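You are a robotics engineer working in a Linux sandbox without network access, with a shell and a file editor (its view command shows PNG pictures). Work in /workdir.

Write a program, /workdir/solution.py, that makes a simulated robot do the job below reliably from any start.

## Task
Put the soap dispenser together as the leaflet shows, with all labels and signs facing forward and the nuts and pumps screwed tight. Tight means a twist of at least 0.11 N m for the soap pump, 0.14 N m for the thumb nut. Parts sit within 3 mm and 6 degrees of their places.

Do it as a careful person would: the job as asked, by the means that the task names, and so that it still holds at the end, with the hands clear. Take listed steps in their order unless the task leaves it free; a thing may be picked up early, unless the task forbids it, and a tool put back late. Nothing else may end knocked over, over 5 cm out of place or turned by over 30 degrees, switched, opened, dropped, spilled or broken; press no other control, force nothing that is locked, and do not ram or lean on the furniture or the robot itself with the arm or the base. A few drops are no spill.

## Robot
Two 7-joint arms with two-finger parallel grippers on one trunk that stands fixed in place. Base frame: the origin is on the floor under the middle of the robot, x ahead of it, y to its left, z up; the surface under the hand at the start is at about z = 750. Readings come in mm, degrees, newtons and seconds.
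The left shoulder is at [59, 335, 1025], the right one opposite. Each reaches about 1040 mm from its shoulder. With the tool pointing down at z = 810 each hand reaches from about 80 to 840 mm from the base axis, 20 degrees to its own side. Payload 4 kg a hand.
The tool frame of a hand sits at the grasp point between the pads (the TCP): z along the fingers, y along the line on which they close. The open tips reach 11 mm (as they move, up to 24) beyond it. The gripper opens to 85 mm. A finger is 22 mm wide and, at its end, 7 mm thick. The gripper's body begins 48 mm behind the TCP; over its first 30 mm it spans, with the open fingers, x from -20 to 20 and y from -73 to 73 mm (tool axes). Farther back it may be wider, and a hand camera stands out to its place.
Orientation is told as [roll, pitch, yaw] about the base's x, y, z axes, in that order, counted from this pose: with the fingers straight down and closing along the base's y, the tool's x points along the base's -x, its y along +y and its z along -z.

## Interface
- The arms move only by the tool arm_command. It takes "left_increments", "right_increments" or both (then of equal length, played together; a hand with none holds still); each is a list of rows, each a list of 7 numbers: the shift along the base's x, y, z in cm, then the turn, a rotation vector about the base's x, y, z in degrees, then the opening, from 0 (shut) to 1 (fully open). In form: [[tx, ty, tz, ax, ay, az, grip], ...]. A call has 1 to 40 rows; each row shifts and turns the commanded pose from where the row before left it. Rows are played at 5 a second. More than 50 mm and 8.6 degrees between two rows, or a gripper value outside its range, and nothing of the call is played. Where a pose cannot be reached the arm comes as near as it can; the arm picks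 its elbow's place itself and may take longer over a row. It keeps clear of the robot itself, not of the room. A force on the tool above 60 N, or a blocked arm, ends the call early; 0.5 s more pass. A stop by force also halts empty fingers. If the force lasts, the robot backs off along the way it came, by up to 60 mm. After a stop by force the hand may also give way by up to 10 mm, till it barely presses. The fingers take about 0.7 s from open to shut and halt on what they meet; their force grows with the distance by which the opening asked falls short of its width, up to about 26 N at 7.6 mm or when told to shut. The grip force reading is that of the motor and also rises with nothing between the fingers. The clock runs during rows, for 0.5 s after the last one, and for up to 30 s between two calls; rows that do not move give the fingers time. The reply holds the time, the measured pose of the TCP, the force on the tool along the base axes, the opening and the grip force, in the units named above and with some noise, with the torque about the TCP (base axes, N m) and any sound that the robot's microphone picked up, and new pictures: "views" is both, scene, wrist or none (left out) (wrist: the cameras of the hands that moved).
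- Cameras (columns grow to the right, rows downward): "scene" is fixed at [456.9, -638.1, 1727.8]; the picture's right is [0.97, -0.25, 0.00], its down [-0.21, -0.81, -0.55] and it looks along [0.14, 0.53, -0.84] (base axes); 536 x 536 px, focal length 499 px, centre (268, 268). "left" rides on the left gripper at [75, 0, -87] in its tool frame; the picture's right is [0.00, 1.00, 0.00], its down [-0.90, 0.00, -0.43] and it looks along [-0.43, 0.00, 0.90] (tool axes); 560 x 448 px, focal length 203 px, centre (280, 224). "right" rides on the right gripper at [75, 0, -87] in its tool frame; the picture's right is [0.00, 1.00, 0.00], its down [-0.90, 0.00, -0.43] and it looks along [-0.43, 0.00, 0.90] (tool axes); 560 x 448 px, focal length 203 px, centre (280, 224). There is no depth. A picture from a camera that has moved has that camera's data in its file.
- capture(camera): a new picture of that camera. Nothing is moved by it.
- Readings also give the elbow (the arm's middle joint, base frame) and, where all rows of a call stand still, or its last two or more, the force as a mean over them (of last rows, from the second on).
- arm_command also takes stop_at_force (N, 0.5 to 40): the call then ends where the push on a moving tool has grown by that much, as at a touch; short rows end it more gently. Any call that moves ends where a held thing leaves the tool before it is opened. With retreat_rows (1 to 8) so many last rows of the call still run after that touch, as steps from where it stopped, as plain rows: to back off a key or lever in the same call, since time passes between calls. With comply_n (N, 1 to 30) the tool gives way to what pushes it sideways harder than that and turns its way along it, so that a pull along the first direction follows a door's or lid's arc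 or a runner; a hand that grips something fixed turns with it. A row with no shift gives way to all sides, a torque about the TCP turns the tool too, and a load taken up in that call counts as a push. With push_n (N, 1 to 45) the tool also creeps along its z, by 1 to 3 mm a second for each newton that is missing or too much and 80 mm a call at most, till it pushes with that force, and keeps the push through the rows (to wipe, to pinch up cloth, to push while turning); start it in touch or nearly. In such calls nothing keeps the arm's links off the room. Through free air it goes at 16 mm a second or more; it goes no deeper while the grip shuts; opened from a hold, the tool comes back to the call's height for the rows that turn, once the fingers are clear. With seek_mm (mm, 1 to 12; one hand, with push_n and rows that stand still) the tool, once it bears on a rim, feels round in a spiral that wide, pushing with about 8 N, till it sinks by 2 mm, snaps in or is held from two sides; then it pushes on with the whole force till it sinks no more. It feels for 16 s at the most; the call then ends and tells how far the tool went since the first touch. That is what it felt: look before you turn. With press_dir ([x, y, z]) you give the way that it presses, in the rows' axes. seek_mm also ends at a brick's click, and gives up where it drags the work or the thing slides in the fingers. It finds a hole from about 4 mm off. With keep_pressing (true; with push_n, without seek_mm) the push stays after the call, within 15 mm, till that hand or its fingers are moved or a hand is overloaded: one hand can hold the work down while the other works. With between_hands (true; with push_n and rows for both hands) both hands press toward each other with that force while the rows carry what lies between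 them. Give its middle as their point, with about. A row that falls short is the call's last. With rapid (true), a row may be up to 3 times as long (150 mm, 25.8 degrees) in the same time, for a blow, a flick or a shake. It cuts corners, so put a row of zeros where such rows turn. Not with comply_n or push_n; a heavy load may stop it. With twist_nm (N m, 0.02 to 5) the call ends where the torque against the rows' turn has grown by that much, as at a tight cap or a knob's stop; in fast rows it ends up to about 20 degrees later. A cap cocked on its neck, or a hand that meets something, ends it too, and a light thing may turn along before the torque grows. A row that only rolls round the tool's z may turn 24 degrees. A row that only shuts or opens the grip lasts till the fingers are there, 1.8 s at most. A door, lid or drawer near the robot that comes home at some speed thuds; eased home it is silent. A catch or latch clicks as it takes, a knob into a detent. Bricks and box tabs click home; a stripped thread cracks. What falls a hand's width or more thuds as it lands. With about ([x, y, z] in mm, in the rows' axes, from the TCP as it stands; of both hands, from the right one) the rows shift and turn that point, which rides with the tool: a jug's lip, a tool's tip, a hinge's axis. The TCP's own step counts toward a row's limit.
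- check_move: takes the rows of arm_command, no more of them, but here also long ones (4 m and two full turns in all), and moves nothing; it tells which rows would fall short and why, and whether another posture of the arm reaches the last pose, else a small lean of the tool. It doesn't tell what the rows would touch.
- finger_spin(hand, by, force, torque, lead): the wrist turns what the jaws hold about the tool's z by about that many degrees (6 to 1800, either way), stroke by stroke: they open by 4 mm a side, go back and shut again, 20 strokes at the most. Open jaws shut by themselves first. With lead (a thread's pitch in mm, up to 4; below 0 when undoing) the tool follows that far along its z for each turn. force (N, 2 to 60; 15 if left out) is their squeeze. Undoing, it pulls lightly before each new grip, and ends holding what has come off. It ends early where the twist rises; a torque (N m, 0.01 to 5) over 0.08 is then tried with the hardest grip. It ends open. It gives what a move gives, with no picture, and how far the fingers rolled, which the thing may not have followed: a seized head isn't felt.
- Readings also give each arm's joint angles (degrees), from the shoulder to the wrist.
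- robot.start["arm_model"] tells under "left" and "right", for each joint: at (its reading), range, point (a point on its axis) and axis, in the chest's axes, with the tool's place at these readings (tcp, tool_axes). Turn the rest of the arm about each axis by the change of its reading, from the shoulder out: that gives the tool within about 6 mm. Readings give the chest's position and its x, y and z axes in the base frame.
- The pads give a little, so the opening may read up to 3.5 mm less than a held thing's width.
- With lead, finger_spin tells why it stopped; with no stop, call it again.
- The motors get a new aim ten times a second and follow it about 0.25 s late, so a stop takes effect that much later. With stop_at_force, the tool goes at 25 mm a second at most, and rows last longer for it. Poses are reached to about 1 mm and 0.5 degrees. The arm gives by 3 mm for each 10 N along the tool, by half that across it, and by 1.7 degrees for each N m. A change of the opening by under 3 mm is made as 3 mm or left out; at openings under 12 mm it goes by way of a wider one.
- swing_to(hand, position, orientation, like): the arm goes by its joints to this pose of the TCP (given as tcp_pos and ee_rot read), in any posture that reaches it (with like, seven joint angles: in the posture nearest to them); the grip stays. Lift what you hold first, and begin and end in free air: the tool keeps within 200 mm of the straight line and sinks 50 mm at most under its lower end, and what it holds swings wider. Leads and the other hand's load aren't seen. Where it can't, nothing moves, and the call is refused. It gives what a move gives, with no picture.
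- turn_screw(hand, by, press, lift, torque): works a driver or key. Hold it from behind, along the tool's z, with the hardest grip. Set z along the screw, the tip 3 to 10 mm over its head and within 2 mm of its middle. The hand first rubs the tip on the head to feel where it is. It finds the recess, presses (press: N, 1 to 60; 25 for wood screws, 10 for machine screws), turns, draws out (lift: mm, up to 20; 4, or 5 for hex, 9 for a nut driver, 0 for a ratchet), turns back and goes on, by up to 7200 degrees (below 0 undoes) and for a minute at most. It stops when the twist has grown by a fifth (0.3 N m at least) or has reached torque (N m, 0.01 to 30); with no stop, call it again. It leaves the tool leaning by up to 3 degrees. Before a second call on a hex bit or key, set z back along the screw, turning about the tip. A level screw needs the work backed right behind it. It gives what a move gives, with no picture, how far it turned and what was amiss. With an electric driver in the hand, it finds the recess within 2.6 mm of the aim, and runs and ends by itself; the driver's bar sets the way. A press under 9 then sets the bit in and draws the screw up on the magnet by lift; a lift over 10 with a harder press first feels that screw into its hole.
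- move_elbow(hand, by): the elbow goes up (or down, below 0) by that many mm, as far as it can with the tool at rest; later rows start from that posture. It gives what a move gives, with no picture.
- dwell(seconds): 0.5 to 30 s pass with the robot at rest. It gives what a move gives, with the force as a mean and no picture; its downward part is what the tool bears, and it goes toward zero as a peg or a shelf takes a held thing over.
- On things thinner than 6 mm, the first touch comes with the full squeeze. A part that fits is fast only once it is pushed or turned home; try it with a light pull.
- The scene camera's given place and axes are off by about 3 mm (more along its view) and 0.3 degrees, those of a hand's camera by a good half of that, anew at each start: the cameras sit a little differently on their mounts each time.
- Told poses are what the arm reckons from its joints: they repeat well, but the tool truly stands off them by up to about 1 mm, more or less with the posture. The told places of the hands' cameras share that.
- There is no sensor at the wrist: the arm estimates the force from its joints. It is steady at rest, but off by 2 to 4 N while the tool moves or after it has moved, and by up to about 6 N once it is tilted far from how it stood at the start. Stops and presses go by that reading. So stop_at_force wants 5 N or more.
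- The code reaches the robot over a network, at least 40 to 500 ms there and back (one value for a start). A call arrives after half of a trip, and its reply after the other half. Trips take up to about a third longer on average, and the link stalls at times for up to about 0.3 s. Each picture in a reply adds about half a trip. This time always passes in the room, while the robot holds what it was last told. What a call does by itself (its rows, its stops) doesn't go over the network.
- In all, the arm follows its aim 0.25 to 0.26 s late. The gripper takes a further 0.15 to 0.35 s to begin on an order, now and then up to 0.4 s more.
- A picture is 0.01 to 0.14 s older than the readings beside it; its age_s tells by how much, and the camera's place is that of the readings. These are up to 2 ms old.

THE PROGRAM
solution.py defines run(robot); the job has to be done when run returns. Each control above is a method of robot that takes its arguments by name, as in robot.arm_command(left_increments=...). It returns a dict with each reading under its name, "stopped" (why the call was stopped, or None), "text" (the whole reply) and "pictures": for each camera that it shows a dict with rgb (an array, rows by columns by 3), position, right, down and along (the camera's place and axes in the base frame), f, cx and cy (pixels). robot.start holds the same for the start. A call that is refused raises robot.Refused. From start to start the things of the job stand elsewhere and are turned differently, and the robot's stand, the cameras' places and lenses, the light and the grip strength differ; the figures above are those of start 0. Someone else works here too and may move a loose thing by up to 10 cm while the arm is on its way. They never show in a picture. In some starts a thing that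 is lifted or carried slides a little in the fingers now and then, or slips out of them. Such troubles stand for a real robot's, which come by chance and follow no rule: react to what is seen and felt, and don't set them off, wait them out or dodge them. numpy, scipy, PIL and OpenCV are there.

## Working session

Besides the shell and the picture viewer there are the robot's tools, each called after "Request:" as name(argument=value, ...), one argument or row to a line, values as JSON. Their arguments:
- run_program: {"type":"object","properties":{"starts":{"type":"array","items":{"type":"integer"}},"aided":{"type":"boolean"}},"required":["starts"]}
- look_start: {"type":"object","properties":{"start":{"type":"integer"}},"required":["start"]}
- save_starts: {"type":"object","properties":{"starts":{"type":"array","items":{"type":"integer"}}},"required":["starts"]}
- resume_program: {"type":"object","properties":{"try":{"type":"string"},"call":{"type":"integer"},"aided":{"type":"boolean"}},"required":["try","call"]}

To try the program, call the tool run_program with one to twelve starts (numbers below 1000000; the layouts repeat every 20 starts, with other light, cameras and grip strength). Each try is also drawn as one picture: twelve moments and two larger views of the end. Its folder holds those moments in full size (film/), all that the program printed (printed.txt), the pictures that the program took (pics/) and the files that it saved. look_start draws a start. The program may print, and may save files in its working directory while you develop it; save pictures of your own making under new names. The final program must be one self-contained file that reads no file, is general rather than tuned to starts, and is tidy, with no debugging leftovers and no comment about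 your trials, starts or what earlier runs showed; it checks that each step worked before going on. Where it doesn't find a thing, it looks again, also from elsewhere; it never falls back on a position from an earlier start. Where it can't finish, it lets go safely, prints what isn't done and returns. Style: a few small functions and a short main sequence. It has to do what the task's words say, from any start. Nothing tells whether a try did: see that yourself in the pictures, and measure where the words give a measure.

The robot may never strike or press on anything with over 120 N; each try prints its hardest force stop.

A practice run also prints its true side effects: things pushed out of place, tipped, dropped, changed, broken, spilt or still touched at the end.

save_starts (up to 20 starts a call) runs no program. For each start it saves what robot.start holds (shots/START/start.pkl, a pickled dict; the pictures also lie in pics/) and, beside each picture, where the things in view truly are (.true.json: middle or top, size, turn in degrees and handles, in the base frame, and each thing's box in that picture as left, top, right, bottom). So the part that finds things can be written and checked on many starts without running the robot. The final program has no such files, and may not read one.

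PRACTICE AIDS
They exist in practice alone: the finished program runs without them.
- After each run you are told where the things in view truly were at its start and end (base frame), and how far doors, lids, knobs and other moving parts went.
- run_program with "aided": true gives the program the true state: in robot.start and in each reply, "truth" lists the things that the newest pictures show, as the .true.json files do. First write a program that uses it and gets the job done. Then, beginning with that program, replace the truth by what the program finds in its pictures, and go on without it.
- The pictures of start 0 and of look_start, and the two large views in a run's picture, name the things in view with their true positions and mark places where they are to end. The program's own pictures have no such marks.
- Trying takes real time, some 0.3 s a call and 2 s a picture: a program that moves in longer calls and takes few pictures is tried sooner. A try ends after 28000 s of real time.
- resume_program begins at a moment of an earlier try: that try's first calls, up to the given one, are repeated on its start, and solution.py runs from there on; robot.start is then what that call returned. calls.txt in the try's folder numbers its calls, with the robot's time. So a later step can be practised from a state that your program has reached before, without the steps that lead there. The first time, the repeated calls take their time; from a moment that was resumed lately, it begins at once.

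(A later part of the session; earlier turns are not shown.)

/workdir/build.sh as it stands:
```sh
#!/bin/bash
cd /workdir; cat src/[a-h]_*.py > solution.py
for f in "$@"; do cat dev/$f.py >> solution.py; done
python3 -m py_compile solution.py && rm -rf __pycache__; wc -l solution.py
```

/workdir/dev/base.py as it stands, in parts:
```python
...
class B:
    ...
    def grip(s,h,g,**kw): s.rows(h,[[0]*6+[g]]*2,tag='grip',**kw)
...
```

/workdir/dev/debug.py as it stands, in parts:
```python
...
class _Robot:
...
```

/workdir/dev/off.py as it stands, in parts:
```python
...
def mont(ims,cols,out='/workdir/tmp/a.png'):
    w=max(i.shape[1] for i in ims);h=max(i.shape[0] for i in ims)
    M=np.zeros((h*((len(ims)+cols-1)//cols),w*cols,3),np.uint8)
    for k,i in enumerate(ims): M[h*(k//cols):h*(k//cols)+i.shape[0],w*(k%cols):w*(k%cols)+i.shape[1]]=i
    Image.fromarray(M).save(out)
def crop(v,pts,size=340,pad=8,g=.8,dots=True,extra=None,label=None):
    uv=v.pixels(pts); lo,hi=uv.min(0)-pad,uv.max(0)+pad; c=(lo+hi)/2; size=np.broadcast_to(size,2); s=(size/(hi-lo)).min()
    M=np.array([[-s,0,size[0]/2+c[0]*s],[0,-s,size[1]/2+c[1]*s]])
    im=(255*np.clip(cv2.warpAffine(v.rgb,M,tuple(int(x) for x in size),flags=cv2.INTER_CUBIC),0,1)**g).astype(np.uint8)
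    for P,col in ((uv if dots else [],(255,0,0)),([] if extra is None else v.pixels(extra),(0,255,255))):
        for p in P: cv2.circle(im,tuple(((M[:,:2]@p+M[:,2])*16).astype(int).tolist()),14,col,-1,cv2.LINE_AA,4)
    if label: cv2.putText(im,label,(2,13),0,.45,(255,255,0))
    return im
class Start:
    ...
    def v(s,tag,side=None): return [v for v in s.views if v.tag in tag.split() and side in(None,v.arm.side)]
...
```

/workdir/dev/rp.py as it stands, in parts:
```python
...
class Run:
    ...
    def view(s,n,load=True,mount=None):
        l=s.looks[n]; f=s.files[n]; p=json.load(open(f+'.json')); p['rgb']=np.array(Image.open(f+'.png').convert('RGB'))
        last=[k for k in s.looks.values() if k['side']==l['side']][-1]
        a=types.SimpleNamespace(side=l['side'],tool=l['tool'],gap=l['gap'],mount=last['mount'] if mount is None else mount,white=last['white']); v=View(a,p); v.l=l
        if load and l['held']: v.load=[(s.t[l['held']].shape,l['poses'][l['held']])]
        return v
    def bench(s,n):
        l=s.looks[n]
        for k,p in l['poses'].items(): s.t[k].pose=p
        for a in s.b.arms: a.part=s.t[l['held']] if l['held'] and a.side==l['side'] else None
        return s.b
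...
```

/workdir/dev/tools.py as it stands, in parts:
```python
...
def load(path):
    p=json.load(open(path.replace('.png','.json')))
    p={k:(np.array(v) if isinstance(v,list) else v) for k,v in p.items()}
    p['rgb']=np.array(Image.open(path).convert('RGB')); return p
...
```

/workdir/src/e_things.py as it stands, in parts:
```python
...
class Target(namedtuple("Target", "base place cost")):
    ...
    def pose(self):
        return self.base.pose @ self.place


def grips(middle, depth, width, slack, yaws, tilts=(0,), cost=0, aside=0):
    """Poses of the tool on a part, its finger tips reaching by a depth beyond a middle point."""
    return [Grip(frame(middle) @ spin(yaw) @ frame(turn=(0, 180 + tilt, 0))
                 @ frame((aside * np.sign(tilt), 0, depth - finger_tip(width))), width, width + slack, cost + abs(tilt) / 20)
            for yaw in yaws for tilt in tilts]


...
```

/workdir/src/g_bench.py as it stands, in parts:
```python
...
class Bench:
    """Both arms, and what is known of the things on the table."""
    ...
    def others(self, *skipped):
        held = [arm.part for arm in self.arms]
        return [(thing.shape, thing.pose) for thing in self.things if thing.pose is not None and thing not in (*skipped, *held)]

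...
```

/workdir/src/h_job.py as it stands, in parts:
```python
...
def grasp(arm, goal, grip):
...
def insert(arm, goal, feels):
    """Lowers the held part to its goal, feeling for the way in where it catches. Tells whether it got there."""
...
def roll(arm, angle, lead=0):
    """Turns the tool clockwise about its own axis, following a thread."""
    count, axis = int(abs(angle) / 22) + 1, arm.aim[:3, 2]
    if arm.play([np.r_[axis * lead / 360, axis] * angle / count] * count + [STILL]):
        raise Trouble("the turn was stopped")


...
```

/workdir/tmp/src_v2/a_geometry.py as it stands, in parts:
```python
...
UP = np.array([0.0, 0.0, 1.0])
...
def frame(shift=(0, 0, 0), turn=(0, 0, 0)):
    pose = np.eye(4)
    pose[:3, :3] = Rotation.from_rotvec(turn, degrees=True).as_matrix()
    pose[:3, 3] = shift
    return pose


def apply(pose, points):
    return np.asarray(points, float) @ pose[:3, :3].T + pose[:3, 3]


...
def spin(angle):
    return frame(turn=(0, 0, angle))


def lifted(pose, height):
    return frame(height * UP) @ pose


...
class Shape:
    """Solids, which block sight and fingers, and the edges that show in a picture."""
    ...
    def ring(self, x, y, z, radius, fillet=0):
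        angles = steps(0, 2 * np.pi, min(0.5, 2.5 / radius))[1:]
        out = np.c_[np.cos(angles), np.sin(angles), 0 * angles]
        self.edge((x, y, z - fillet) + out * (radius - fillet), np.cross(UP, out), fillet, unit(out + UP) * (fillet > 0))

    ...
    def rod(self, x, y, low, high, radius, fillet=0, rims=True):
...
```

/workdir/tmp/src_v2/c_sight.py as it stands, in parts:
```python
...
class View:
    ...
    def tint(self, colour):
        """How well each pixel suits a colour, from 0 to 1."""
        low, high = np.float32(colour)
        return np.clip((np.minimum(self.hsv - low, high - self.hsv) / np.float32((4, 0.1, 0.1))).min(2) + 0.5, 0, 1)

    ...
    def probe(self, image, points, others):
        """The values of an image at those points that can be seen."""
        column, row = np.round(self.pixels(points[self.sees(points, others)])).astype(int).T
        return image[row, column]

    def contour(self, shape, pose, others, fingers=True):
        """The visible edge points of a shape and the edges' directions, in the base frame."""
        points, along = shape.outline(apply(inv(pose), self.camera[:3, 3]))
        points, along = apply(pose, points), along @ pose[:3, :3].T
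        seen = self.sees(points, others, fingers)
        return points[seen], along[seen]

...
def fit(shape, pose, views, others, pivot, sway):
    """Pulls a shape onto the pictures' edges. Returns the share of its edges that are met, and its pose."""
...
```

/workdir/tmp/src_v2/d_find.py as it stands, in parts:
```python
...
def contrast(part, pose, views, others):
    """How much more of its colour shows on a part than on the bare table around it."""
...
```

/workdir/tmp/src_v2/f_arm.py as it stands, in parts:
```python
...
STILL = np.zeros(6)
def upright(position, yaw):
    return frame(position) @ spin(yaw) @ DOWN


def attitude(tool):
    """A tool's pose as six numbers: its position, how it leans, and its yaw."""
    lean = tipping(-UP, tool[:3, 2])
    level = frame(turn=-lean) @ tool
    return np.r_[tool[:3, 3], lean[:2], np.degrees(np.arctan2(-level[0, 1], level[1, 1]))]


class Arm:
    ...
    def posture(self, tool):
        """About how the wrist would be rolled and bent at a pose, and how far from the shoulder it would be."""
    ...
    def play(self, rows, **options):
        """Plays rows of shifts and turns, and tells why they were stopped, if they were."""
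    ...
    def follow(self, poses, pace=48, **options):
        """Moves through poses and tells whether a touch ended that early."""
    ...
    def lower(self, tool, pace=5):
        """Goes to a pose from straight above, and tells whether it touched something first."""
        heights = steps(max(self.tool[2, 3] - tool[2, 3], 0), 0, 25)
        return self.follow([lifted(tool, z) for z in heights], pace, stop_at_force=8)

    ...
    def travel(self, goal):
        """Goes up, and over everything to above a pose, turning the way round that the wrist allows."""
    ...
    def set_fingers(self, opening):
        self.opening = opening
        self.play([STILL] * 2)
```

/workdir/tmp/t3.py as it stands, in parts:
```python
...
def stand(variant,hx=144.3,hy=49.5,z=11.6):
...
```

```bash
cd /workdir && cat > tmp/v1.py <<'EOF'
import sys; sys.path.insert(0,'/workdir/dev')
from rp import *
I=[]; R=Run('034_start11'); name='conditioner sign'
for n in (996,998,1076,1078):
    n=min(R.looks,key=lambda k:abs(k-n)); v=R.view(n); b=R.bench(n); t=R.t[name]; p=b.stand.pose@t.place; t.pose=p; o=b.others(t)
    F=apply(p,t.shape.cloud); I.append(crop(v,F,(345,300),25,1,False,v.contour(t.shape,p,o)[0],str(n)))
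    H=v.probe(v.hsv,apply(p,t.core),o); print(n,'white',v.arm.white,len(H),np.percentile(H,[20,50,80],axis=0).T if len(H) else None,'contrast %.2f'%contrast(t,p,[v],o), v.probe(v.tint(t.colour),apply(p,t.core),o).mean() if len(H) else 0)
    rgb=v.rgb; v.rgb=np.dstack([v.tint(t.colour)]*3); I.append(crop(v,F,(345,300),25,1,False)); v.rgb=rgb
mont(I,4)
EOF
OMP_NUM_THREADS=1 python3 tmp/v1.py; cat > tmp/c6.py <<'EOF'
import pickle,re,sys,numpy as np
for run in sys.argv[1:]:
    L=pickle.load(open(f'/workdir/runs/{run}/looks.pkl','rb'))['looks']; H={}
    for l in L:
        for t in l['truth']:
            if 'nut' in t['name'] and 881<t['centre'][2]<891 and not (l['held'] and 'nut' in l['held']):
                k=next((k for k in H if np.hypot(*(np.subtract(k,t['centre'][:2])))<20),tuple(t['centre'][:2])); h=H.setdefault(k,[])
                if not h or h[-1][1:]!=(t['centre'][2],t['yaw']): h.append((l['n'],t['centre'][2],t['yaw']))
    for k,h in H.items(): print(run,' '.join('%d:z%d y%d'%x for x in h[:7]),'=> past %d'%((h[0][2]-h[-1][2])%360))
EOF
python3 tmp/c6.py 034_start{0,2,4,5,11,16}
```

```text
996 white [0.81 0.78 0.67] 0 None contrast 0.00 0
998 white [0.81 0.78 0.67] 60 [[27.8  29.66 31.26]
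 [ 0.35  0.39  0.42]
 [ 1.17  1.22  1.23]] contrast 0.05 0.047437463
1076 white [0.79 0.76 0.67] 35 [[23.81 25.76 27.8 ]
 [ 0.29  0.36  0.4 ]
 [ 0.63  0.82  1.08]] contrast 0.01 0.01428378
1078 white [0.79 0.76 0.67] 0 None contrast 0.00 0
034_start0 213:z889 y160 305:z883 y153 341:z883 y152 379:z883 y150 577:z883 y149 613:z883 y148 649:z883 y147 => past 18
034_start0 445:z889 y168 535:z883 y159 => past 9
034_start2 273:z889 y-11 365:z883 y-26 => past 15
034_start2 403:z889 y-34 504:z883 y-49 => past 15
034_start4 228:z889 y69 325:z883 y58 => past 11
034_start4 364:z889 y-83 462:z883 y-97 => past 14
034_start5 230:z889 y94 318:z883 y83 => past 11
034_start5 416:z889 y-152 508:z883 y-161 => past 9
034_start11 366:z889 y84 458:z883 y75 => past 9
034_start11 489:z889 y-72 595:z883 y-82 755:z883 y-81 => past 9
034_start16 230:z889 y55 328:z883 y44 366:z883 y43 402:z883 y41 => past 14
034_start16 431:z889 y150 527:z883 y137 => past 13
```

View /workdir/tmp/a.png

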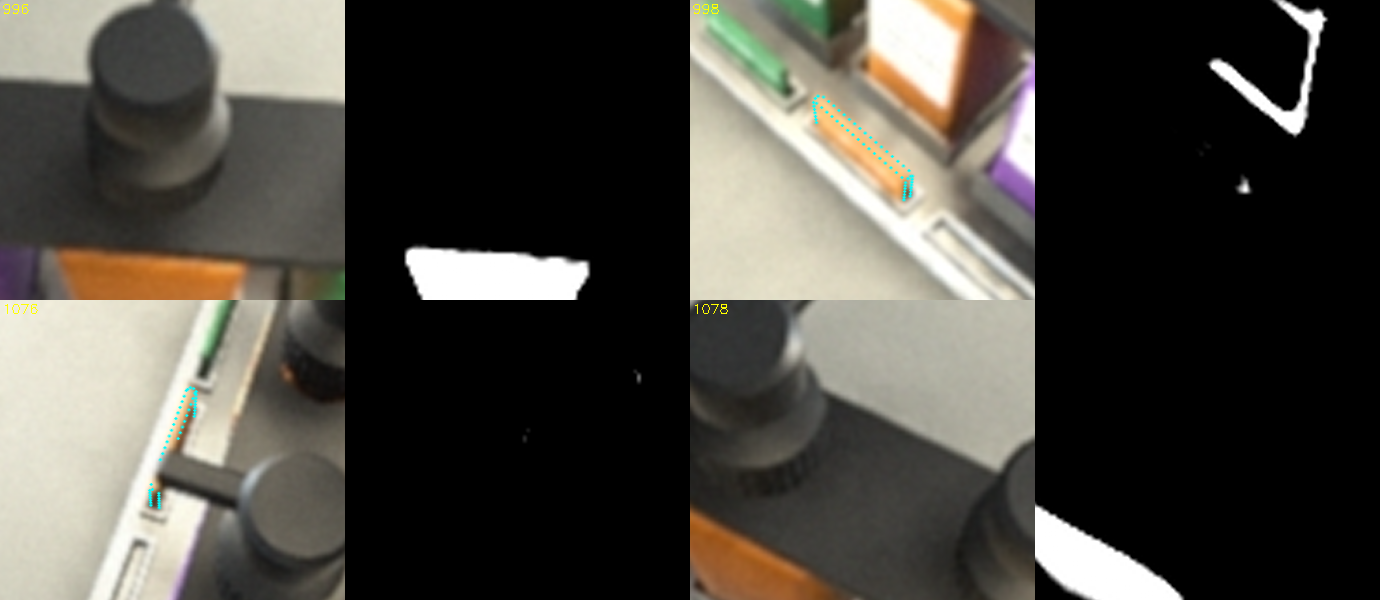

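```bash
cd /workdir && cat > tmp/k14.py <<'EOF'
import sys; sys.path.insert(0,'/workdir/dev')
from reg import *
items=[]
for run in ('034_start0','034_start2','034_start4','034_start5','034_start11','034_start16'):
    R=Run(run)
    for n,l in R.looks.items():
        if l['held'] and 'nut' in l['held']: items.append((R.view(n,False),l['tool']@l['before']))
print(len(items))
def model(h,f,rim,r=11.1):
    s=Shape(); s.rod(0,0,0,h,r,f)
    if rim: s.ring(0,0,rim,r)
    return s
for args in [(13.4,2,0),(13.4,2,10.5),(13.4,2,11),(13.4,2,11.5),(13.4,2,12),(13.4,2.5,11),(13.7,3,11),(13.7,3,10.5),(14,3,11),(14,3.5,10.5),(13,2,11),(13,1.5,11)]:
    s=model(*args); q=[fit(s,p,[v],[],v.tool,(1,.3,1,.1,.1,.1)) for v,p in items]
    print(args,'%.3f'%np.mean([a for a,_ in q]),'n',np.mean([len(v.contour(s,p,[])[0]) for v,p in items]).round(),np.mean([(inv(p)@b)[:3,3] for (_,b),(v,p) in zip(q,items)],0))
EOF
OMP_NUM_THREADS=1 python3 tmp/k14.py
```

```text
34
(13.4, 2, 0) 0.713 n 25.0 [0. 0. 0.]
(13.4, 2, 10.5) 0.610 n 38.0 [0.  0.  0.1]
(13.4, 2, 11) 0.613 n 39.0 [0.  0.  0.1]
(13.4, 2, 11.5) 0.619 n 42.0 [ 0.  -0.   0.1]
(13.4, 2, 12) 0.664 n 45.0 [0.  0.  0.1]
(13.4, 2.5, 11) 0.599 n 41.0 [0.  0.  0.2]
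(13.7, 3, 11) 0.604 n 41.0 [0.  0.  0.2]
(13.7, 3, 10.5) 0.596 n 39.0 [0.  0.  0.2]
(14, 3, 11) 0.620 n 40.0 [0.  0.  0.1]
(14, 3.5, 10.5) 0.591 n 40.0 [0.  0.  0.3]
(13, 2, 11) 0.588 n 41.0 [0.1 0.  0.3]
(13, 1.5, 11) 0.604 n 39.0 [0.  0.  0.1]
```

```bash
cd /workdir && cat > dev/exp4.py <<'EOF'


def run(robot):
    robot = _Robot(robot); b = Bench(robot); arm = b.arms[1]; part = b.parts[7]; grip = part.grips[1]
    def show(tag):
        arm.play([STILL], views="wrist")
        print(tag, arm.tool[:3, 3], arm.reply['right_ft_force'], [(t['centre'], t['yaw'], t['tilt']) for t in arm.reply['truth'] if 'soap pump' in t['name'] and norm(np.subtract(t['centre'][:2], (465, -34))) < 20])
    goal = frame((464.9, -34.4, 887.6)) @ spin(-87) @ grip.pose
    arm.set_fingers(grip.opening); arm.travel(goal); grasp(arm, goal, grip); show('held')
    print(arm.follow([lifted(arm.aim, 14)], 2.5, stop_at_force=6)); show('lifted')
    roll(arm, -7); arm.lower(lifted(arm.aim, -20), 2.5); show('lowered')
    roll(arm, 30, 3); show('cw 30')
    roll(arm, -70, 0); show('ccw 70')
    position = goal[:3, 3] - 5 * UP; angle = 790; arm.set_fingers(grip.opening); arm.follow([lifted(arm.aim, 55)]); roll(arm, arm.posture(arm.tool)[0] - 90)
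    arm.travel(upright(position, attitude(frame() @ spin(-81 + 40) @ grip.pose)[5]))
    while angle > 0:
        grasp(arm, upright(position, attitude(arm.aim)[5]), grip)
        stroke = min(angle, 180); roll(arm, stroke, 3); arm.set_fingers(grip.opening); angle -= stroke
        arm.follow([lifted(arm.aim, 55)]); show('stroke'); roll(arm, -180)
EOF
./build.sh debug exp4; grep -n " 63[0-3]\b" runs/034_start5/calls.txt | cut -c1-100 | head -5
```

```text
1296 solution.py
227:227 631.7 s arm_command
228:228 633.7 s swing_to
```

Request:
resume_program(
  try="034_start5",
  call=632,
  aided=true,
)

```text
start 5: the program ran to its end; ended at 1707 s after 55 calls; force stops 0; side effects: none; picture: runs/035_start5/film.png
truly, at the start (base frame, mm): dispenser stand middle [449.0, -37.0, 817.0], turned -81.0 degrees; shampoo refill middle [474.0, 162.0, 825.0], turned 81.0 degrees; shampoo sign middle [430.0, 270.0, 772.0], turned -90.0 degrees; conditioner refill middle [545.0, 348.0, 825.0], turned -95.0 degrees; conditioner sign middle [430.0, 198.0, 772.0], turned -90.0 degrees; body wash refill middle [565.0, 270.0, 825.0], turned -87.0 degrees; body wash sign middle [430.0, 342.0, 772.0], turned -90.0 degrees; lock plate middle [616.0, -18.0, 774.0], turned -80.0 degrees; soap pump middle [526.0, -306.0, 842.0], turned -82.0 degrees; soap pump middle [536.0, -375.0, 842.0], turned -82.0 degrees; soap pump middle [546.0, -445.0, 842.0], turned -82.0 degrees; thumb nut middle [440.0, -473.0, 765.0], turned 37.0 degrees; thumb nut middle [500.0, -238.0, 757.0], turned -119.0 degrees; refill board middle [505.0, 270.0, 758.0], turned -90.0 degrees; pump board middle [504.0, -380.0, 809.0], turned -82.0 degrees; plate rest middle [616.0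, -18.0, 760.0], turned -80.0 degrees
truly, at the end (base frame, mm): dispenser stand middle [450.0, -37.0, 817.0], turned -81.0 degrees; shampoo refill middle [454.0, 35.0, 829.0], turned -83.0 degrees; shampoo sign middle [430.0, 270.0, 772.0], turned -90.0 degrees; conditioner refill middle [465.0, -34.0, 829.0], turned -82.0 degrees; conditioner sign middle [430.0, 198.0, 772.0], turned -90.0 degrees; body wash refill middle [476.0, -104.0, 829.0], turned -81.0 degrees; body wash sign middle [430.0, 342.0, 772.0], turned -90.0 degrees; lock plate middle [465.0, -35.0, 872.0], turned -82.0 degrees; soap pump middle [446.0, 34.0, 855.0], turned -84.0 degrees; soap pump middle [458.0, -38.0, 855.0], turned -59.0 degrees; soap pump middle [546.0, -445.0, 842.0], turned -82.0 degrees; thumb nut middle [446.0, 89.0, 883.0], turned 83.0 degrees; thumb nut middle [484.0, -158.0, 883.0], turned -161.0 degrees; plate rest middle [616.0, -18.0, 760.0], turned -80.0 degrees; refill board middle [505.0, 270.0, 758.0], turned -90.0 degrees; dispenser leaflet middle [810.0, -139.0, 883.0], turned -85.0 degrees
held [464.6 -34.7 914. ] [-0.7, -0.4, 0.8] [([457.0, -35.0, 862.0], -88.0, 0)]
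True
lifted [464.5 -34.8 914.4] [-0.1, 0.0, 1.1] [([457.0, -35.0, 862.0], -88.0, 0)]
lowered [465.3 -34.7 913.8] [-1.4, 0.6, 0.5] [([458.0, -36.0, 862.0], -81.0, 0)]
cw 30 [464.8 -35.1 914. ] [-0.4, 0.0, -0.1] [([458.0, -32.0, 862.0], -111.0, 1)]
ccw 70 [465.1 -35.4 913.9] [-0.1, 0.0, 0.8] [([460.0, -41.0, 862.0], -41.0, 0)]
stroke [464.5 -34.5 962.5] [0.8, 0.6, 0.1] [([470.0, -28.0, 860.0], 139.0, 0)]
stroke [464.9 -34.6 962.3] [-0.6, -0.3, 0.6] [([459.0, -41.0, 859.0], -41.0, 0)]
stroke [465.1 -34.4 961. ] [-0.6, -0.2, 0.2] [([470.0, -28.0, 857.0], 139.0, 0)]
stroke [464.7 -34.6 961.1] [0.2, -0.1, 0.3] [([459.0, -40.0, 856.0], -41.0, 0)]
stroke [465.3 -34.7 961.9] [-0.6, 0.7, -0.1] [([458.0, -38.0, 855.0], -59.0, 0)]
```

```bash
cd /workdir && cat > dev/exp4.py <<'EOF'


def run(robot):
    robot = _Robot(robot); b = Bench(robot); arm = b.arms[1]; part = b.parts[7]; grip = part.grips[1]
    def show(tag):
        arm.play([STILL], views="wrist")
        print(tag, arm.tool[:3, 3], arm.reply['right_ft_force'], [(t['centre'], t['yaw'], t['tilt']) for t in arm.reply['truth'] if ('soap pump' in t['name'] or 'stand' in t['name']) and norm(np.subtract(t['centre'][:2], (465, -34))) < 20])
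    goal = frame((464.9, -34.4, 887.6)) @ spin(-87) @ grip.pose
    arm.set_fingers(grip.opening); arm.travel(goal); grasp(arm, goal, grip); show('held')
    for pull in (20, 35):
        roll(arm, -45, pull); show('back %d' % pull)
        print(arm.follow([lifted(arm.aim, 14)], 2.5, stop_at_force=10)); show('lifted')
        roll(arm, 39); arm.lower(lifted(arm.aim, -24), 2.5); show('lowered')
    position = goal[:3, 3] - 5 * UP; angle = 755
    arm.set_fingers(grip.opening)
    while angle > 0:
        grasp(arm, upright(position, attitude(arm.aim)[5]), grip)
        stroke = min(angle, max(arm.posture(arm.tool)[0] + 90, 10)); roll(arm, stroke, 3); arm.set_fingers(grip.opening); angle -= stroke
        arm.follow([lifted(arm.aim, 55)]); show('stroke'); roll(arm, -180)
EOF
./build.sh debug exp4
```

```text
1296 solution.py
```

Request:
resume_program(
  try="034_start5",
  call=632,
  aided=true,
)

```text
start 5: the program ran to its end; ended at 1702 s after 55 calls; force stops 0; side effects: none; picture: runs/036_start5/film.png
truly, at the start (base frame, mm): dispenser stand middle [449.0, -37.0, 817.0], turned -81.0 degrees; shampoo refill middle [474.0, 162.0, 825.0], turned 81.0 degrees; shampoo sign middle [430.0, 270.0, 772.0], turned -90.0 degrees; conditioner refill middle [545.0, 348.0, 825.0], turned -95.0 degrees; conditioner sign middle [430.0, 198.0, 772.0], turned -90.0 degrees; body wash refill middle [565.0, 270.0, 825.0], turned -87.0 degrees; body wash sign middle [430.0, 342.0, 772.0], turned -90.0 degrees; lock plate middle [616.0, -18.0, 774.0], turned -80.0 degrees; soap pump middle [526.0, -306.0, 842.0], turned -82.0 degrees; soap pump middle [536.0, -375.0, 842.0], turned -82.0 degrees; soap pump middle [546.0, -445.0, 842.0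], turned -82.0 degrees; thumb nut middle [440.0, -473.0, 765.0], turned 37.0 degrees; thumb nut middle [500.0, -238.0, 757.0], turned -119.0 degrees; refill board middle [505.0, 270.0, 758.0], turned -90.0 degrees; pump board middle [504.0, -380.0, 809.0], turned -82.0 degrees; plate rest middle [616.0, -18.0, 760.0], turned -80.0 degrees
truly, at the end (base frame, mm): dispenser stand middle [450.0, -37.0, 817.0], turned -81.0 degrees; shampoo refill middle [454.0, 35.0, 829.0], turned -83.0 degrees; shampoo sign middle [430.0, 270.0, 772.0], turned -90.0 degrees; conditioner refill middle [465.0, -34.0, 829.0], turned -82.0 degrees; conditioner sign middle [430.0, 198.0, 772.0], turned -90.0 degrees; body wash refill middle [476.0, -104.0, 829.0], turned -81.0 degrees; body wash sign middle [430.0, 342.0, 772.0], turned -90.0 degrees; lock plate middle [465.0, -35.0, 872.0], turned -82.0 degrees; soap pump middle [446.0, 34.0, 855.0], turned -84.0 degrees; soap pump middle [461.0, -27.0, 856.0], turned -145.0 degrees; soap pump middle [546.0, -445.0, 842.0], turned -82.0 degrees; thumb nut middle [446.0, 89.0, 883.0], turned 83.0 degrees; thumb nut middle [484.0, -158.0, 883.0], turned -161.0 degrees; plate rest middle [616.0, -18.0, 760.0], turned -80.0 degrees; refill board middle [505.0, 270.0, 758.0], turned -90.0 degrees; dispenser leaflet middle [810.0, -139.0, 883.0], turned -85.0 degrees
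held [465.3 -34.9 913.5] [0.2, -0.2, 0.5] [([450.0, -37.0, 817.0], -81.0, 0), ([457.0, -35.0, 862.0], -88.0, 0)]
back 20 [465.  -35.3 915. ] [-0.8, 1.1, -0.2] [([450.0, -37.0, 817.0], -81.0, 0), ([458.0, -35.0, 862.0], -84.0, 0)]
False
lifted [464.3 -34.8 929. ] [0.1, 0.5, 0.0] [([450.0, -37.0, 817.0], -81.0, 0), ([457.0, -35.0, 876.0], -84.0, 0)]
lowered [464.6 -34.7 924. ] [-0.3, 1.2, 1.2] [([450.0, -37.0, 817.0], -81.0, 0), ([459.0, -30.0, 871.0], -122.0, 0)]
back 35 [465.3 -34.8 928.3] [-1.0, -0.2, -0.3] [([450.0, -37.0, 817.0], -81.0, 0), ([458.0, -36.0, 875.0], -77.0, 0)]
False
lifted [465.1 -35.6 942. ] [0.0, -0.5, -0.3] [([450.0, -37.0, 817.0], -81.0, 0), ([458.0, -36.0, 889.0], -77.0, 0)]
lowered [464.9 -35.  924. ] [-0.1, 0.5, 1.3] [([450.0, -37.0, 817.0], -81.0, 0), ([458.0, -31.0, 871.0], -116.0, 0)]
stroke [464.8 -34.4 962.6] [0.4, 0.0, -0.1] [([450.0, -37.0, 817.0], -81.0, 0), ([464.0, -27.0, 862.0], -172.0, 0)]
stroke [464.9 -34.5 961.5] [0.0, -0.3, 0.0] [([450.0, -37.0, 817.0], -81.0, 0), ([465.0, -42.0, 860.0], 9.0, 0)]
stroke [464.8 -34.7 961.4] [-1.0, 0.5, -0.3] [([450.0, -37.0, 817.0], -81.0, 0), ([463.0, -26.0, 859.0], -171.0, 0)]
stroke [464.9 -34.7 960.7] [-0.2, -0.3, 0.4] [([450.0, -37.0, 817.0], -81.0, 0), ([466.0, -42.0, 857.0], 8.0, 0)]
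stroke [464.6 -34.3 960.9] [-0.4, 0.6, -0.2] [([450.0, -37.0, 817.0], -81.0, 0), ([461.0, -27.0, 856.0], -145.0, 0)]
```

```bash
cd /workdir && wc -l src/* && cat src/a_* src/b_* src/c_*
```

```text
  177 src/a_geometry.py
   74 src/b_shapes.py
  138 src/c_sight.py
   85 src/d_find.py
  177 src/e_things.py
  161 src/f_arm.py
  218 src/g_bench.py
  168 src/h_job.py
 1198 total
"""Assembles the soap dispenser. Lengths are in mm, angles in degrees, poses are 4 x 4 matrices."""
from collections import namedtuple
from contextlib import suppress
from functools import cached_property, lru_cache, partial
from itertools import product

import cv2
import numpy as np
from numpy.linalg import inv, norm
from scipy.ndimage import gaussian_filter
from scipy.spatial import ConvexHull
from scipy.spatial.transform import Rotation

TABLE = 750
UP = np.array([0.0, 0.0, 1.0])
SHOULDERS = {"left": np.array([59, 335, 1025]), "right": np.array([59, -335, 1025])}


class Trouble(Exception):
    """A step did not work out."""


# ---------------------------------------------------------------- geometry

def frame(shift=(0, 0, 0), turn=(0, 0, 0)):
    pose = np.eye(4)
    pose[:3, :3] = Rotation.from_rotvec(turn, degrees=True).as_matrix()
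    pose[:3, 3] = shift
    return pose


def apply(pose, points):
    return np.asarray(points, float) @ pose[:3, :3].T + pose[:3, 3]


def moved(pose, shift=(0, 0, 0), turn=(0, 0, 0)):
    """The pose shifted, and turned about its own origin, in the base's axes."""
    return frame(pose[:3, 3] + shift, turn) @ frame(-pose[:3, 3]) @ pose


def between(start, end):
    """The shift and the turn that take one pose to another."""
    return end[:3, 3] - start[:3, 3], Rotation.from_matrix(end[:3, :3] @ start[:3, :3].T).as_rotvec(degrees=True)


def spin(angle):
    return frame(turn=(0, 0, angle))


def lifted(pose, height):
    return frame(height * UP) @ pose


def tipping(start, end):
    """The smallest turn that takes one direction to another."""
    axis = np.cross(start, end)
    return unit(axis) * np.degrees(np.arctan2(norm(axis), start @ end))


def levelled(pose, pivot):
    """The pose tipped about one of its points until one of its axes is upright."""
    axis, pivot = pose[:3, abs(pose[2, :3]).argmax()], apply(pose, pivot)
    return frame(pivot, tipping(axis * np.sign(axis[2]), UP)) @ frame(-pivot) @ pose


def apart(one, other, point=(0, 0, 0)):
    """How far a point lies apart in two poses, and by what angle they differ."""
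    return norm(apply(one, point) - apply(other, point)), norm(between(one, other)[1])


def unit(vectors):
    return vectors / np.maximum(norm(vectors, axis=-1, keepdims=True), 1e-9)


def wrap(angle):
    return (angle + 180) % 360 - 180


def steps(low, high, step):
    return np.linspace(low, high, int(abs(high - low) / step + 0.99) + 1)


def grid(*axes):
    return np.stack(np.meshgrid(*axes, indexing="ij"), -1).reshape(-1, len(axes))


def best(options):
    return max(options, key=lambda option: option[0], default=(0, None))


def shuffled(values):
    return np.random.default_rng(0).permutation(values)


class Shape:
    """Solids, which block sight and fingers, and the edges that show in a picture."""

    def __init__(self):
        self.boxes, self.rods = np.zeros((0, 6)), np.zeros((0, 5))
        self.edges, self.cloud = np.zeros((0, 10)), np.zeros((0, 3))

    def edge(self, points, along, fillet, outward):
        """A rounded edge is listed once for each side on which it can be the outline."""
        for radius in {fillet, -fillet}:
            columns = np.broadcast_arrays(points, along, outward)
            self.edges = np.r_[self.edges, np.column_stack([*columns, np.full(len(points), radius)])]

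    def line(self, start, end, fillet=0, outward=(0, 0, 0)):
        span = np.subtract(end, start)
        count = int(norm(span) / 3) + 1
        self.edge(start + np.outer(np.arange(count) + 0.5, span / count), unit(span), fillet, outward)

    def ring(self, x, y, z, radius, fillet=0):
        angles = steps(0, 2 * np.pi, min(0.5, 2.5 / radius))[1:]
        out = np.c_[np.cos(angles), np.sin(angles), 0 * angles]
        self.edge((x, y, z - fillet) + out * (radius - fillet), np.cross(UP, out), fillet, unit(out + UP) * (fillet > 0))

    def socket(self, x, y, low, high, half_x, half_y, chamfer):
        """Four walls round an opening with a lead-in."""
        for z, out in ((low, 0), (high - 1.5 * chamfer, 0), (high, chamfer), (high, 3.5), (low, 3.5)):
            for k, u, v in ((k, half_x + out, half_y + out) for k in (-1, 1)):
                self.line((x - u + 1, y + k * v, z), (x + u - 1, y + k * v, z))
                self.line((x + k * u, y - v + 1, z), (x + k * u, y + v - 1, z))
        for k in (-1, 1):
            self.box(x + k * (half_x + 2.3), y, low - 2, high, 1.2, half_y + 3.5, drawn=False)
            self.box(x, y + k * (half_y + 2.3), low - 2, high, half_x + 3.5, 1.2, drawn=False)

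    def box(self, x, y, low, high, half_x, half_y, fillet=0, drawn=True):
        middle, half = np.array([x, y, (low + high) / 2]), np.array([half_x, half_y, (high - low) / 2])
        self.boxes = np.r_[self.boxes, [[*middle, *(half - 0.3 * fillet)]]]
        points = grid(*(steps(-h, h, 5) for h in half))
        self.cloud = np.r_[self.cloud, middle + points[(abs(points) > half - 0.01).any(1)]]
        for axis, u, v in product(range(3 * drawn), (-1, 1), (-1, 1)):
            out, span = np.roll([0, u, v], axis), np.eye(3)[axis] * (half - fillet - 0.5)
            corner = middle + out * (half - fillet)
            self.line(corner - span, corner + span, fillet, unit(out) * (fillet > 0))

    def rod(self, x, y, low, high, radius, fillet=0, rims=True):
        self.rods = np.r_[self.rods, [[x, y, (low + high) / 2, radius - 0.3 * fillet, (high - low) / 2 - 0.3 * fillet]]]
        r, angle, z = grid(steps(radius, radius / 3, 5), steps(0, 6.2, min(1, 3 / radius)), steps(low, high, 4)).T
        self.cloud = np.r_[self.cloud, np.c_[x + r * np.cos(angle), y + r * np.sin(angle), z]]
        self.line((x, y, low + 0.5), (x, y, high - 0.5 - fillet), radius)
        if rims:
            self.ring(x, y, low, radius)
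            self.ring(x, y, high, radius, fillet)

    @cached_property
    def corners(self):
        return self.cloud[ConvexHull(self.cloud).vertices]

    def distance(self, points):
        """How far each point lies outside the solids; below zero inside them."""
        boxes = (abs(points[:, None] - self.boxes[:, :3]) - self.boxes[:, 3:]).max(2)
        sides = norm(points[:, None, :2] - self.rods[:, :2], axis=2) - self.rods[:, 3]
        return np.c_[boxes, np.maximum(sides, abs(points[:, 2:] - self.rods[:, 2]) - self.rods[:, 4])].min(1)

    def outline(self, eye):
        """Points on the edges that face an eye, and the edges' directions there."""
        points, along, outward, radius = np.split(self.edges, [3, 6, 9], 1)
        normal = unit(np.cross(along, points - eye)) * np.sign(radius)
        points = points + normal * abs(radius)
        shown = (normal * outward).sum(1) >= 0.69 * norm(outward, axis=1)
        shown[shown] = ~self.hides(eye, points[shown], -0.3)
        return points[shown], along[shown]

    def hides(self, eye, points, margin):
        """Which points lie behind a solid, grown by the margin, as seen from an eye."""
        rays = (points - eye + 1e-6)[:, None]
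        middle, half = (self.boxes[:, :3] - eye) / rays, (self.boxes[:, 3:] + margin) / abs(rays)
        enter, leave = (middle - half).max(2), (middle + half).min(2)
        hidden = ((enter < leave) & (enter < 1) & (leave > 0)).any(1)
        axis, flat = self.rods[:, :2] - eye[:2], (rays[..., :2] ** 2).sum(2)
        middle = rays[:, 0, :2] @ axis.T / flat
        half = np.sqrt(np.maximum(middle ** 2 - ((axis ** 2).sum(1) - (self.rods[:, 3] + margin) ** 2) / flat, 0))
        level, thick = (self.rods[:, 2] - eye[2]) / rays[..., 2], (self.rods[:, 4] + margin) / abs(rays[..., 2])
        enter, leave = np.maximum(middle - half, level - thick), np.minimum(middle + half, level + thick)
        return hidden | ((enter < leave) & (enter < 1) & (leave > 0)).any(1)


# ---------------------------------------------------------------- the things (origin below, front along -y)

STAND, BOTTLE, PLATE, NUT, PUMP, SIGN, BOARD, RACK, REST, LEAFLET = (Shape() for _ in range(10))


def draw_things():
    STAND.box(0, 0, 0, 11.6, 144.1, 49.3, drawn=False)
    BOTTLE.box(0, 0, 0, 105, 24, 24, 4)
    BOTTLE.rod(0, 0, 105, 135, 12)
    BOTTLE.ring(0, 0, 135, 9.8)
    PLATE.box(0, 0, 0, 8, 140, 22)
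    NUT.rod(0, 0, 0, 13.4, 11.1, 2)
    PUMP.rod(0, 0, 0, 18, 16.2, 1.3)
    PUMP.rod(0, 0, 18, 28, 4.5, rims=False)
    PUMP.rod(0, 0, 28, 45.8, 12, 0.5)
    PUMP.box(0, -21.5, 38, 43.3, 3.8, 9.5)
    PUMP.rod(0, 0, -98, 0, 2.5)
    SIGN.box(0, 0, 0, 27.8, 25.8, 2)
    BOARD.box(0, 0, 0, 8, 114.3, 99.3, 1)
    RACK.box(0, 0, 0, 8, 109.3, 99.3, 1)
    RACK.box(0, 40, 110, 118, 105, 20)
    REST.box(0, 0, 0, 8, 129.3, 32, 1)
    for k in (-1, 0, 1):
        STAND.socket(70 * k, 16, 12, 34, 24.6, 24.6, 2)
        STAND.socket(70 * k, -35, 12, 20, 26.6, 2.6, 1.5)
        BOARD.socket(72 * k, -75, 8, 16, 26.6, 2.6, 1.5)
        PLATE.ring(70 * k, 0, 8, 13.5)
    for k in (-1, 1):
        STAND.line((-142, 49.3 * k, 11.6), (142, 49.3 * k, 11.6))
        STAND.line((144.1 * k, -47, 11.6), (144.1 * k, 47, 11.6))
        STAND.rod(125 * k, 16, 12, 118, 6)
        STAND.rod(125 * k, 16, 118, 135, 3)
        PLATE.ring(125 * k, 0, 8, 3.8)
        RACK.box(102.3 * k, 40, 8, 110, 2.7, 20)
        REST.box(100 * k, 0, 8, 20, 5, 30, drawn=False)
    for x in (-210, -101, 0, 101, 210):
        LEAFLET.line((x, -96.2, 5), (x, -27, 125))
    for z in (5, 125):
        LEAFLET.line((-210, 0.577 * z - 99, z), (210, 0.577 * z - 99, z))
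    for z in range(0, 260, 20):
        LEAFLET.box(0, 0.577 * z - 81, z, z + 20, 209, 5, drawn=False)


draw_things()


def finger_tip(gap):
    """How far the finger tips reach beyond the tool's origin."""
    return np.sqrt(57.5 ** 2 - (gap / 2 - 5.7) ** 2) - 33


@lru_cache(maxsize=None)
def hand_shape(gap, whole=False):
    """The gripper with the edges of its pads; the whole one also has its camera and the wrist."""
    hand, tip = Shape(), finger_tip(gap)
    hand.box(0, 0, -112, -48, 22, 45, drawn=False)
    for k in (-1, 1):
        y = k * gap / 2
        hand.box(0, y + 3.7 * k, tip - 37.2, tip - 0.5, 10.5, 3.3, drawn=False)
        hand.box(0, y + 10.5 * k, tip - 46, tip - 7, 9, 4, drawn=False)
        hand.box(0, y + 17 * k, tip - 68, tip - 40, 15, 15, drawn=False)
        hand.box(0, y / 2 + 33 * k, tip - 96, tip - 48, 21, gap / 8 + 22, drawn=False)
        hand.line((-7, y, tip + 0.1), (7, y, tip + 0.1))
        hand.line((11, y + 2 * k, tip - 37.5), (11, y + 5.5 * k, tip - 37.5))
        for x, out in ((-11, 0), (11, 1.45), (11, 6.5)):
            hand.line((x, y + out * k, tip - 32), (x, y + out * k, tip - 4))
    if whole:
        hand.rod(0, 0, -150, -97, 39)
        hand.rod(0, 0, -350, -150, 48)
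        hand.box(24, 0, -120, -79, 80, 20, drawn=False)
        hand.box(55, 0, -165, -120, 30, 46, drawn=False)
    return hand


# ---------------------------------------------------------------- seeing

MOUNT = frame((75, 0, -87)) @ spin(90) @ frame(turn=(-25.45, 0, 0))
CORNER, CELLS = np.array([160, -620]), (200, 310)


class View:
    """One picture of a hand camera."""

    def __init__(self, arm, picture):
        self.arm, self.tool, self.fingers, self.load = arm, arm.tool, hand_shape(round(arm.gap, 1)), []
        self.focal, self.centre = picture["f"], np.array([picture["cx"], picture["cy"]]) - 0.5
        self.rgb = picture["rgb"].astype(np.float32) / 255
        self.light = cv2.GaussianBlur(self.rgb ** 2.2, (0, 0), 0.5)

    @property
    def camera(self):
        return self.tool @ self.arm.mount

    @cached_property
    def clear(self):
        """The pixels that do not show the gripper."""
        rows, columns = self.rgb.shape[:2]
        rays = (grid(np.arange(2, rows, 4), np.arange(2, columns, 4))[:, ::-1] - self.centre) / self.focal
        hidden = self.fingers.hides(MOUNT[:3, 3], apply(MOUNT, 300 * np.c_[rays, np.ones(len(rays))]), 4)
        return cv2.resize(np.float32(~hidden).reshape(len(range(2, rows, 4)), -1), (columns, rows))

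    @cached_property
    def hsv(self):
        """Hue, saturation and brightness, with the table taken as white."""
        return cv2.cvtColor(cv2.GaussianBlur(self.rgb, (0, 0), 0.6) / self.arm.white, cv2.COLOR_RGB2HSV)

    @lru_cache(maxsize=12)
    def tint(self, colour):
        """How well each pixel suits a colour, from 0 to 1."""
        low, high = np.float32(colour)
        return np.clip((np.minimum(self.hsv - low, high - self.hsv) / np.float32((4, 0.1, 0.1))).min(2) + 0.5, 0, 1)

    def from_above(self, image, z):
        """A map of the table, right for whatever lies at the given height."""
        lens = np.array([[self.focal, 0, self.centre[0]], [0, self.focal, self.centre[1]], [0, 0, 1]])
        plane = np.array([[0, 2, CORNER[0] - 1], [2, 0, CORNER[1] - 1], [0, 0, z], [0, 0, 1]])
        return cv2.warpPerspective(image, lens @ inv(self.camera)[:3] @ plane, (2 * CELLS[1], 2 * CELLS[0]),
                                   flags=cv2.WARP_INVERSE_MAP | cv2.INTER_LINEAR)

    def pixels(self, points):
        local = apply(inv(self.camera), points)
        return self.centre + self.focal * local[..., :2] / np.maximum(local[..., 2:], 1)

    def sees(self, points, others, fingers=True):
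        """Which points lie in the picture, clear of the fingers and of the other (shape, pose) pairs."""
        seen, eye = (abs(self.pixels(points) - self.centre) < self.centre - 4).all(1), self.camera[:3, 3]
        points = points + 2.5 * unit(eye - points)
        for shape, pose in [(self.fingers, self.tool)] * fingers + self.load + others:
            back = inv(pose)
            seen[seen] = ~shape.hides(apply(back, eye), apply(back, points[seen]), 0.8)
        return seen

    def probe(self, image, points, others):
        """The values of an image at those points that can be seen."""
        column, row = np.round(self.pixels(points[self.sees(points, others)])).astype(int).T
        return image[row, column]

    def contour(self, shape, pose, others, fingers=True):
        """The visible edge points of a shape and the edges' directions, in the base frame."""
        points, along = shape.outline(apply(inv(pose), self.camera[:3, 3]))
        points, along = apply(pose, points), along @ pose[:3, :3].T
        seen = self.sees(points, others, fingers)
        return points[seen], along[seen]

    def match(self, points, along, reach):
        """For each edge point: how far off the picture's edge is (px), its weight, and px per mm of shift."""
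        pixels = self.pixels(points)
        tangent = unit(self.pixels(points + 0.1 * along) - pixels)
        normal = tangent[:, ::-1] * (1, -1)
        offsets = np.arange(-reach - 1, reach + 1.1, 0.5)
        probes = pixels[:, None] + offsets[:, None] * normal[:, None]
        profile = sum(sample(self.light, probes + side * tangent[:, None], cv2.INTER_CUBIC) for side in (-1, 0, 1)) / 3
        slope = norm(profile[:, 2:] - profile[:, :-2], axis=2) / np.maximum(profile.mean((1, 2)), 0.004)[:, None] ** 0.77
        peaks = (slope[:, 1:-1] >= slope[:, 2:]) & (slope[:, 1:-1] >= slope[:, :-2])
        merit = peaks * np.minimum(slope[:, 1:-1], 0.45) * np.exp(-1.4 * (offsets[2:-2] / reach) ** 2)
        best = merit.argmax(1)
        before, top, after = (slope[np.arange(len(best)), best + k] for k in range(3))
        miss = offsets[best + 2] + np.clip(0.25 * (before - after) / np.minimum(before - 2 * top + after, -1e-6), -0.5, 0.5)
        gain = np.stack([((self.pixels(points + 0.1 * axis) - pixels) * normal).sum(1) for axis in np.eye(3)], 1) * 10
        return miss, np.clip(top / 0.18 - 0.3, 0, 1) * (merit.max(1) > 0), gain


def sample(image, pixels, mode=cv2.INTER_LINEAR):
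    return cv2.remap(image, pixels.astype(np.float32), None, mode)


def leverage(points, gain, pivot):
    """How the edge offsets change with a shift (mm) along and a turn (degrees) about the axes of a pivot."""
    return np.c_[gain @ pivot[:3, :3], np.radians(np.cross(points - pivot[:3, 3], gain) @ pivot[:3, :3])]


def solve(rows, miss, weight, reach, drift, sway):
    """One robust least-squares step, held back towards the first guess by its sway."""
    step = np.zeros(len(sway))
    for _ in range(5):
        weighted = rows.T * weight / (1 + (4 * (miss - rows @ step) / reach) ** 2)
        step = np.linalg.solve(weighted @ rows + np.diag(1 / np.square(sway)), weighted @ miss - drift / np.square(sway))
    return step


def fit(shape, pose, views, others, pivot, sway):
    """Pulls a shape onto the pictures' edges. Returns the share of its edges that are met, and its pose."""
    drift = np.zeros(6)
    for reaches in (5, 4), (3, 2), (1.5, 1.5):
        contours, change = [(view, *view.contour(shape, pose, others)) for view in views], frame()
        for reach in reaches:
            found = [(apply(change, points), *view.match(apply(change, points), along, reach))
                     for view, points, along in contours if len(points) > 3]
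            if not found:
                return 0, pose
            points, miss, weight, gain = map(np.concatenate, zip(*found))
            step = solve(leverage(points, gain, pivot), miss, weight, reach, drift, sway)
            motion = pivot @ frame(step[:3], step[3:]) @ inv(pivot)
            pose, change, drift = motion @ pose, motion @ change, drift + step
    return (weight * np.exp(-miss ** 2)).sum() / (len(miss) + 5), pose


def calibrate(arm, stand, views, others):
    """Finds how a camera sits on its hand, from its own finger pads and from the stand."""
    pose, drift, sway = stand.pose, np.zeros(12), [2, 2, 2, 0.25, 0.25, 0.25, 9, 9, 2, 0.05, 0.05, 9]
    for reach in (6, 5, 4, 3, 2, 2, 1.5, 1.5, 1.5):
        found = []
        for view, is_stand in product(views, (False, True)):
            body = (stand.shape, pose, others) if is_stand else (view.fingers, view.tool, [])
            points, along = view.contour(*body, fingers=is_stand)
            miss, weight, gain = view.match(points, along, reach)
            found.append((np.c_[-leverage(points, gain, view.camera), leverage(points, gain, pose) * is_stand], miss, weight))
        step = solve(*map(np.concatenate, zip(*found)), reach, drift, sway)
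        arm.mount = arm.mount @ frame(step[:3], step[3:6])
        pose, drift = pose @ frame(step[6:9], step[9:]), drift + step
```

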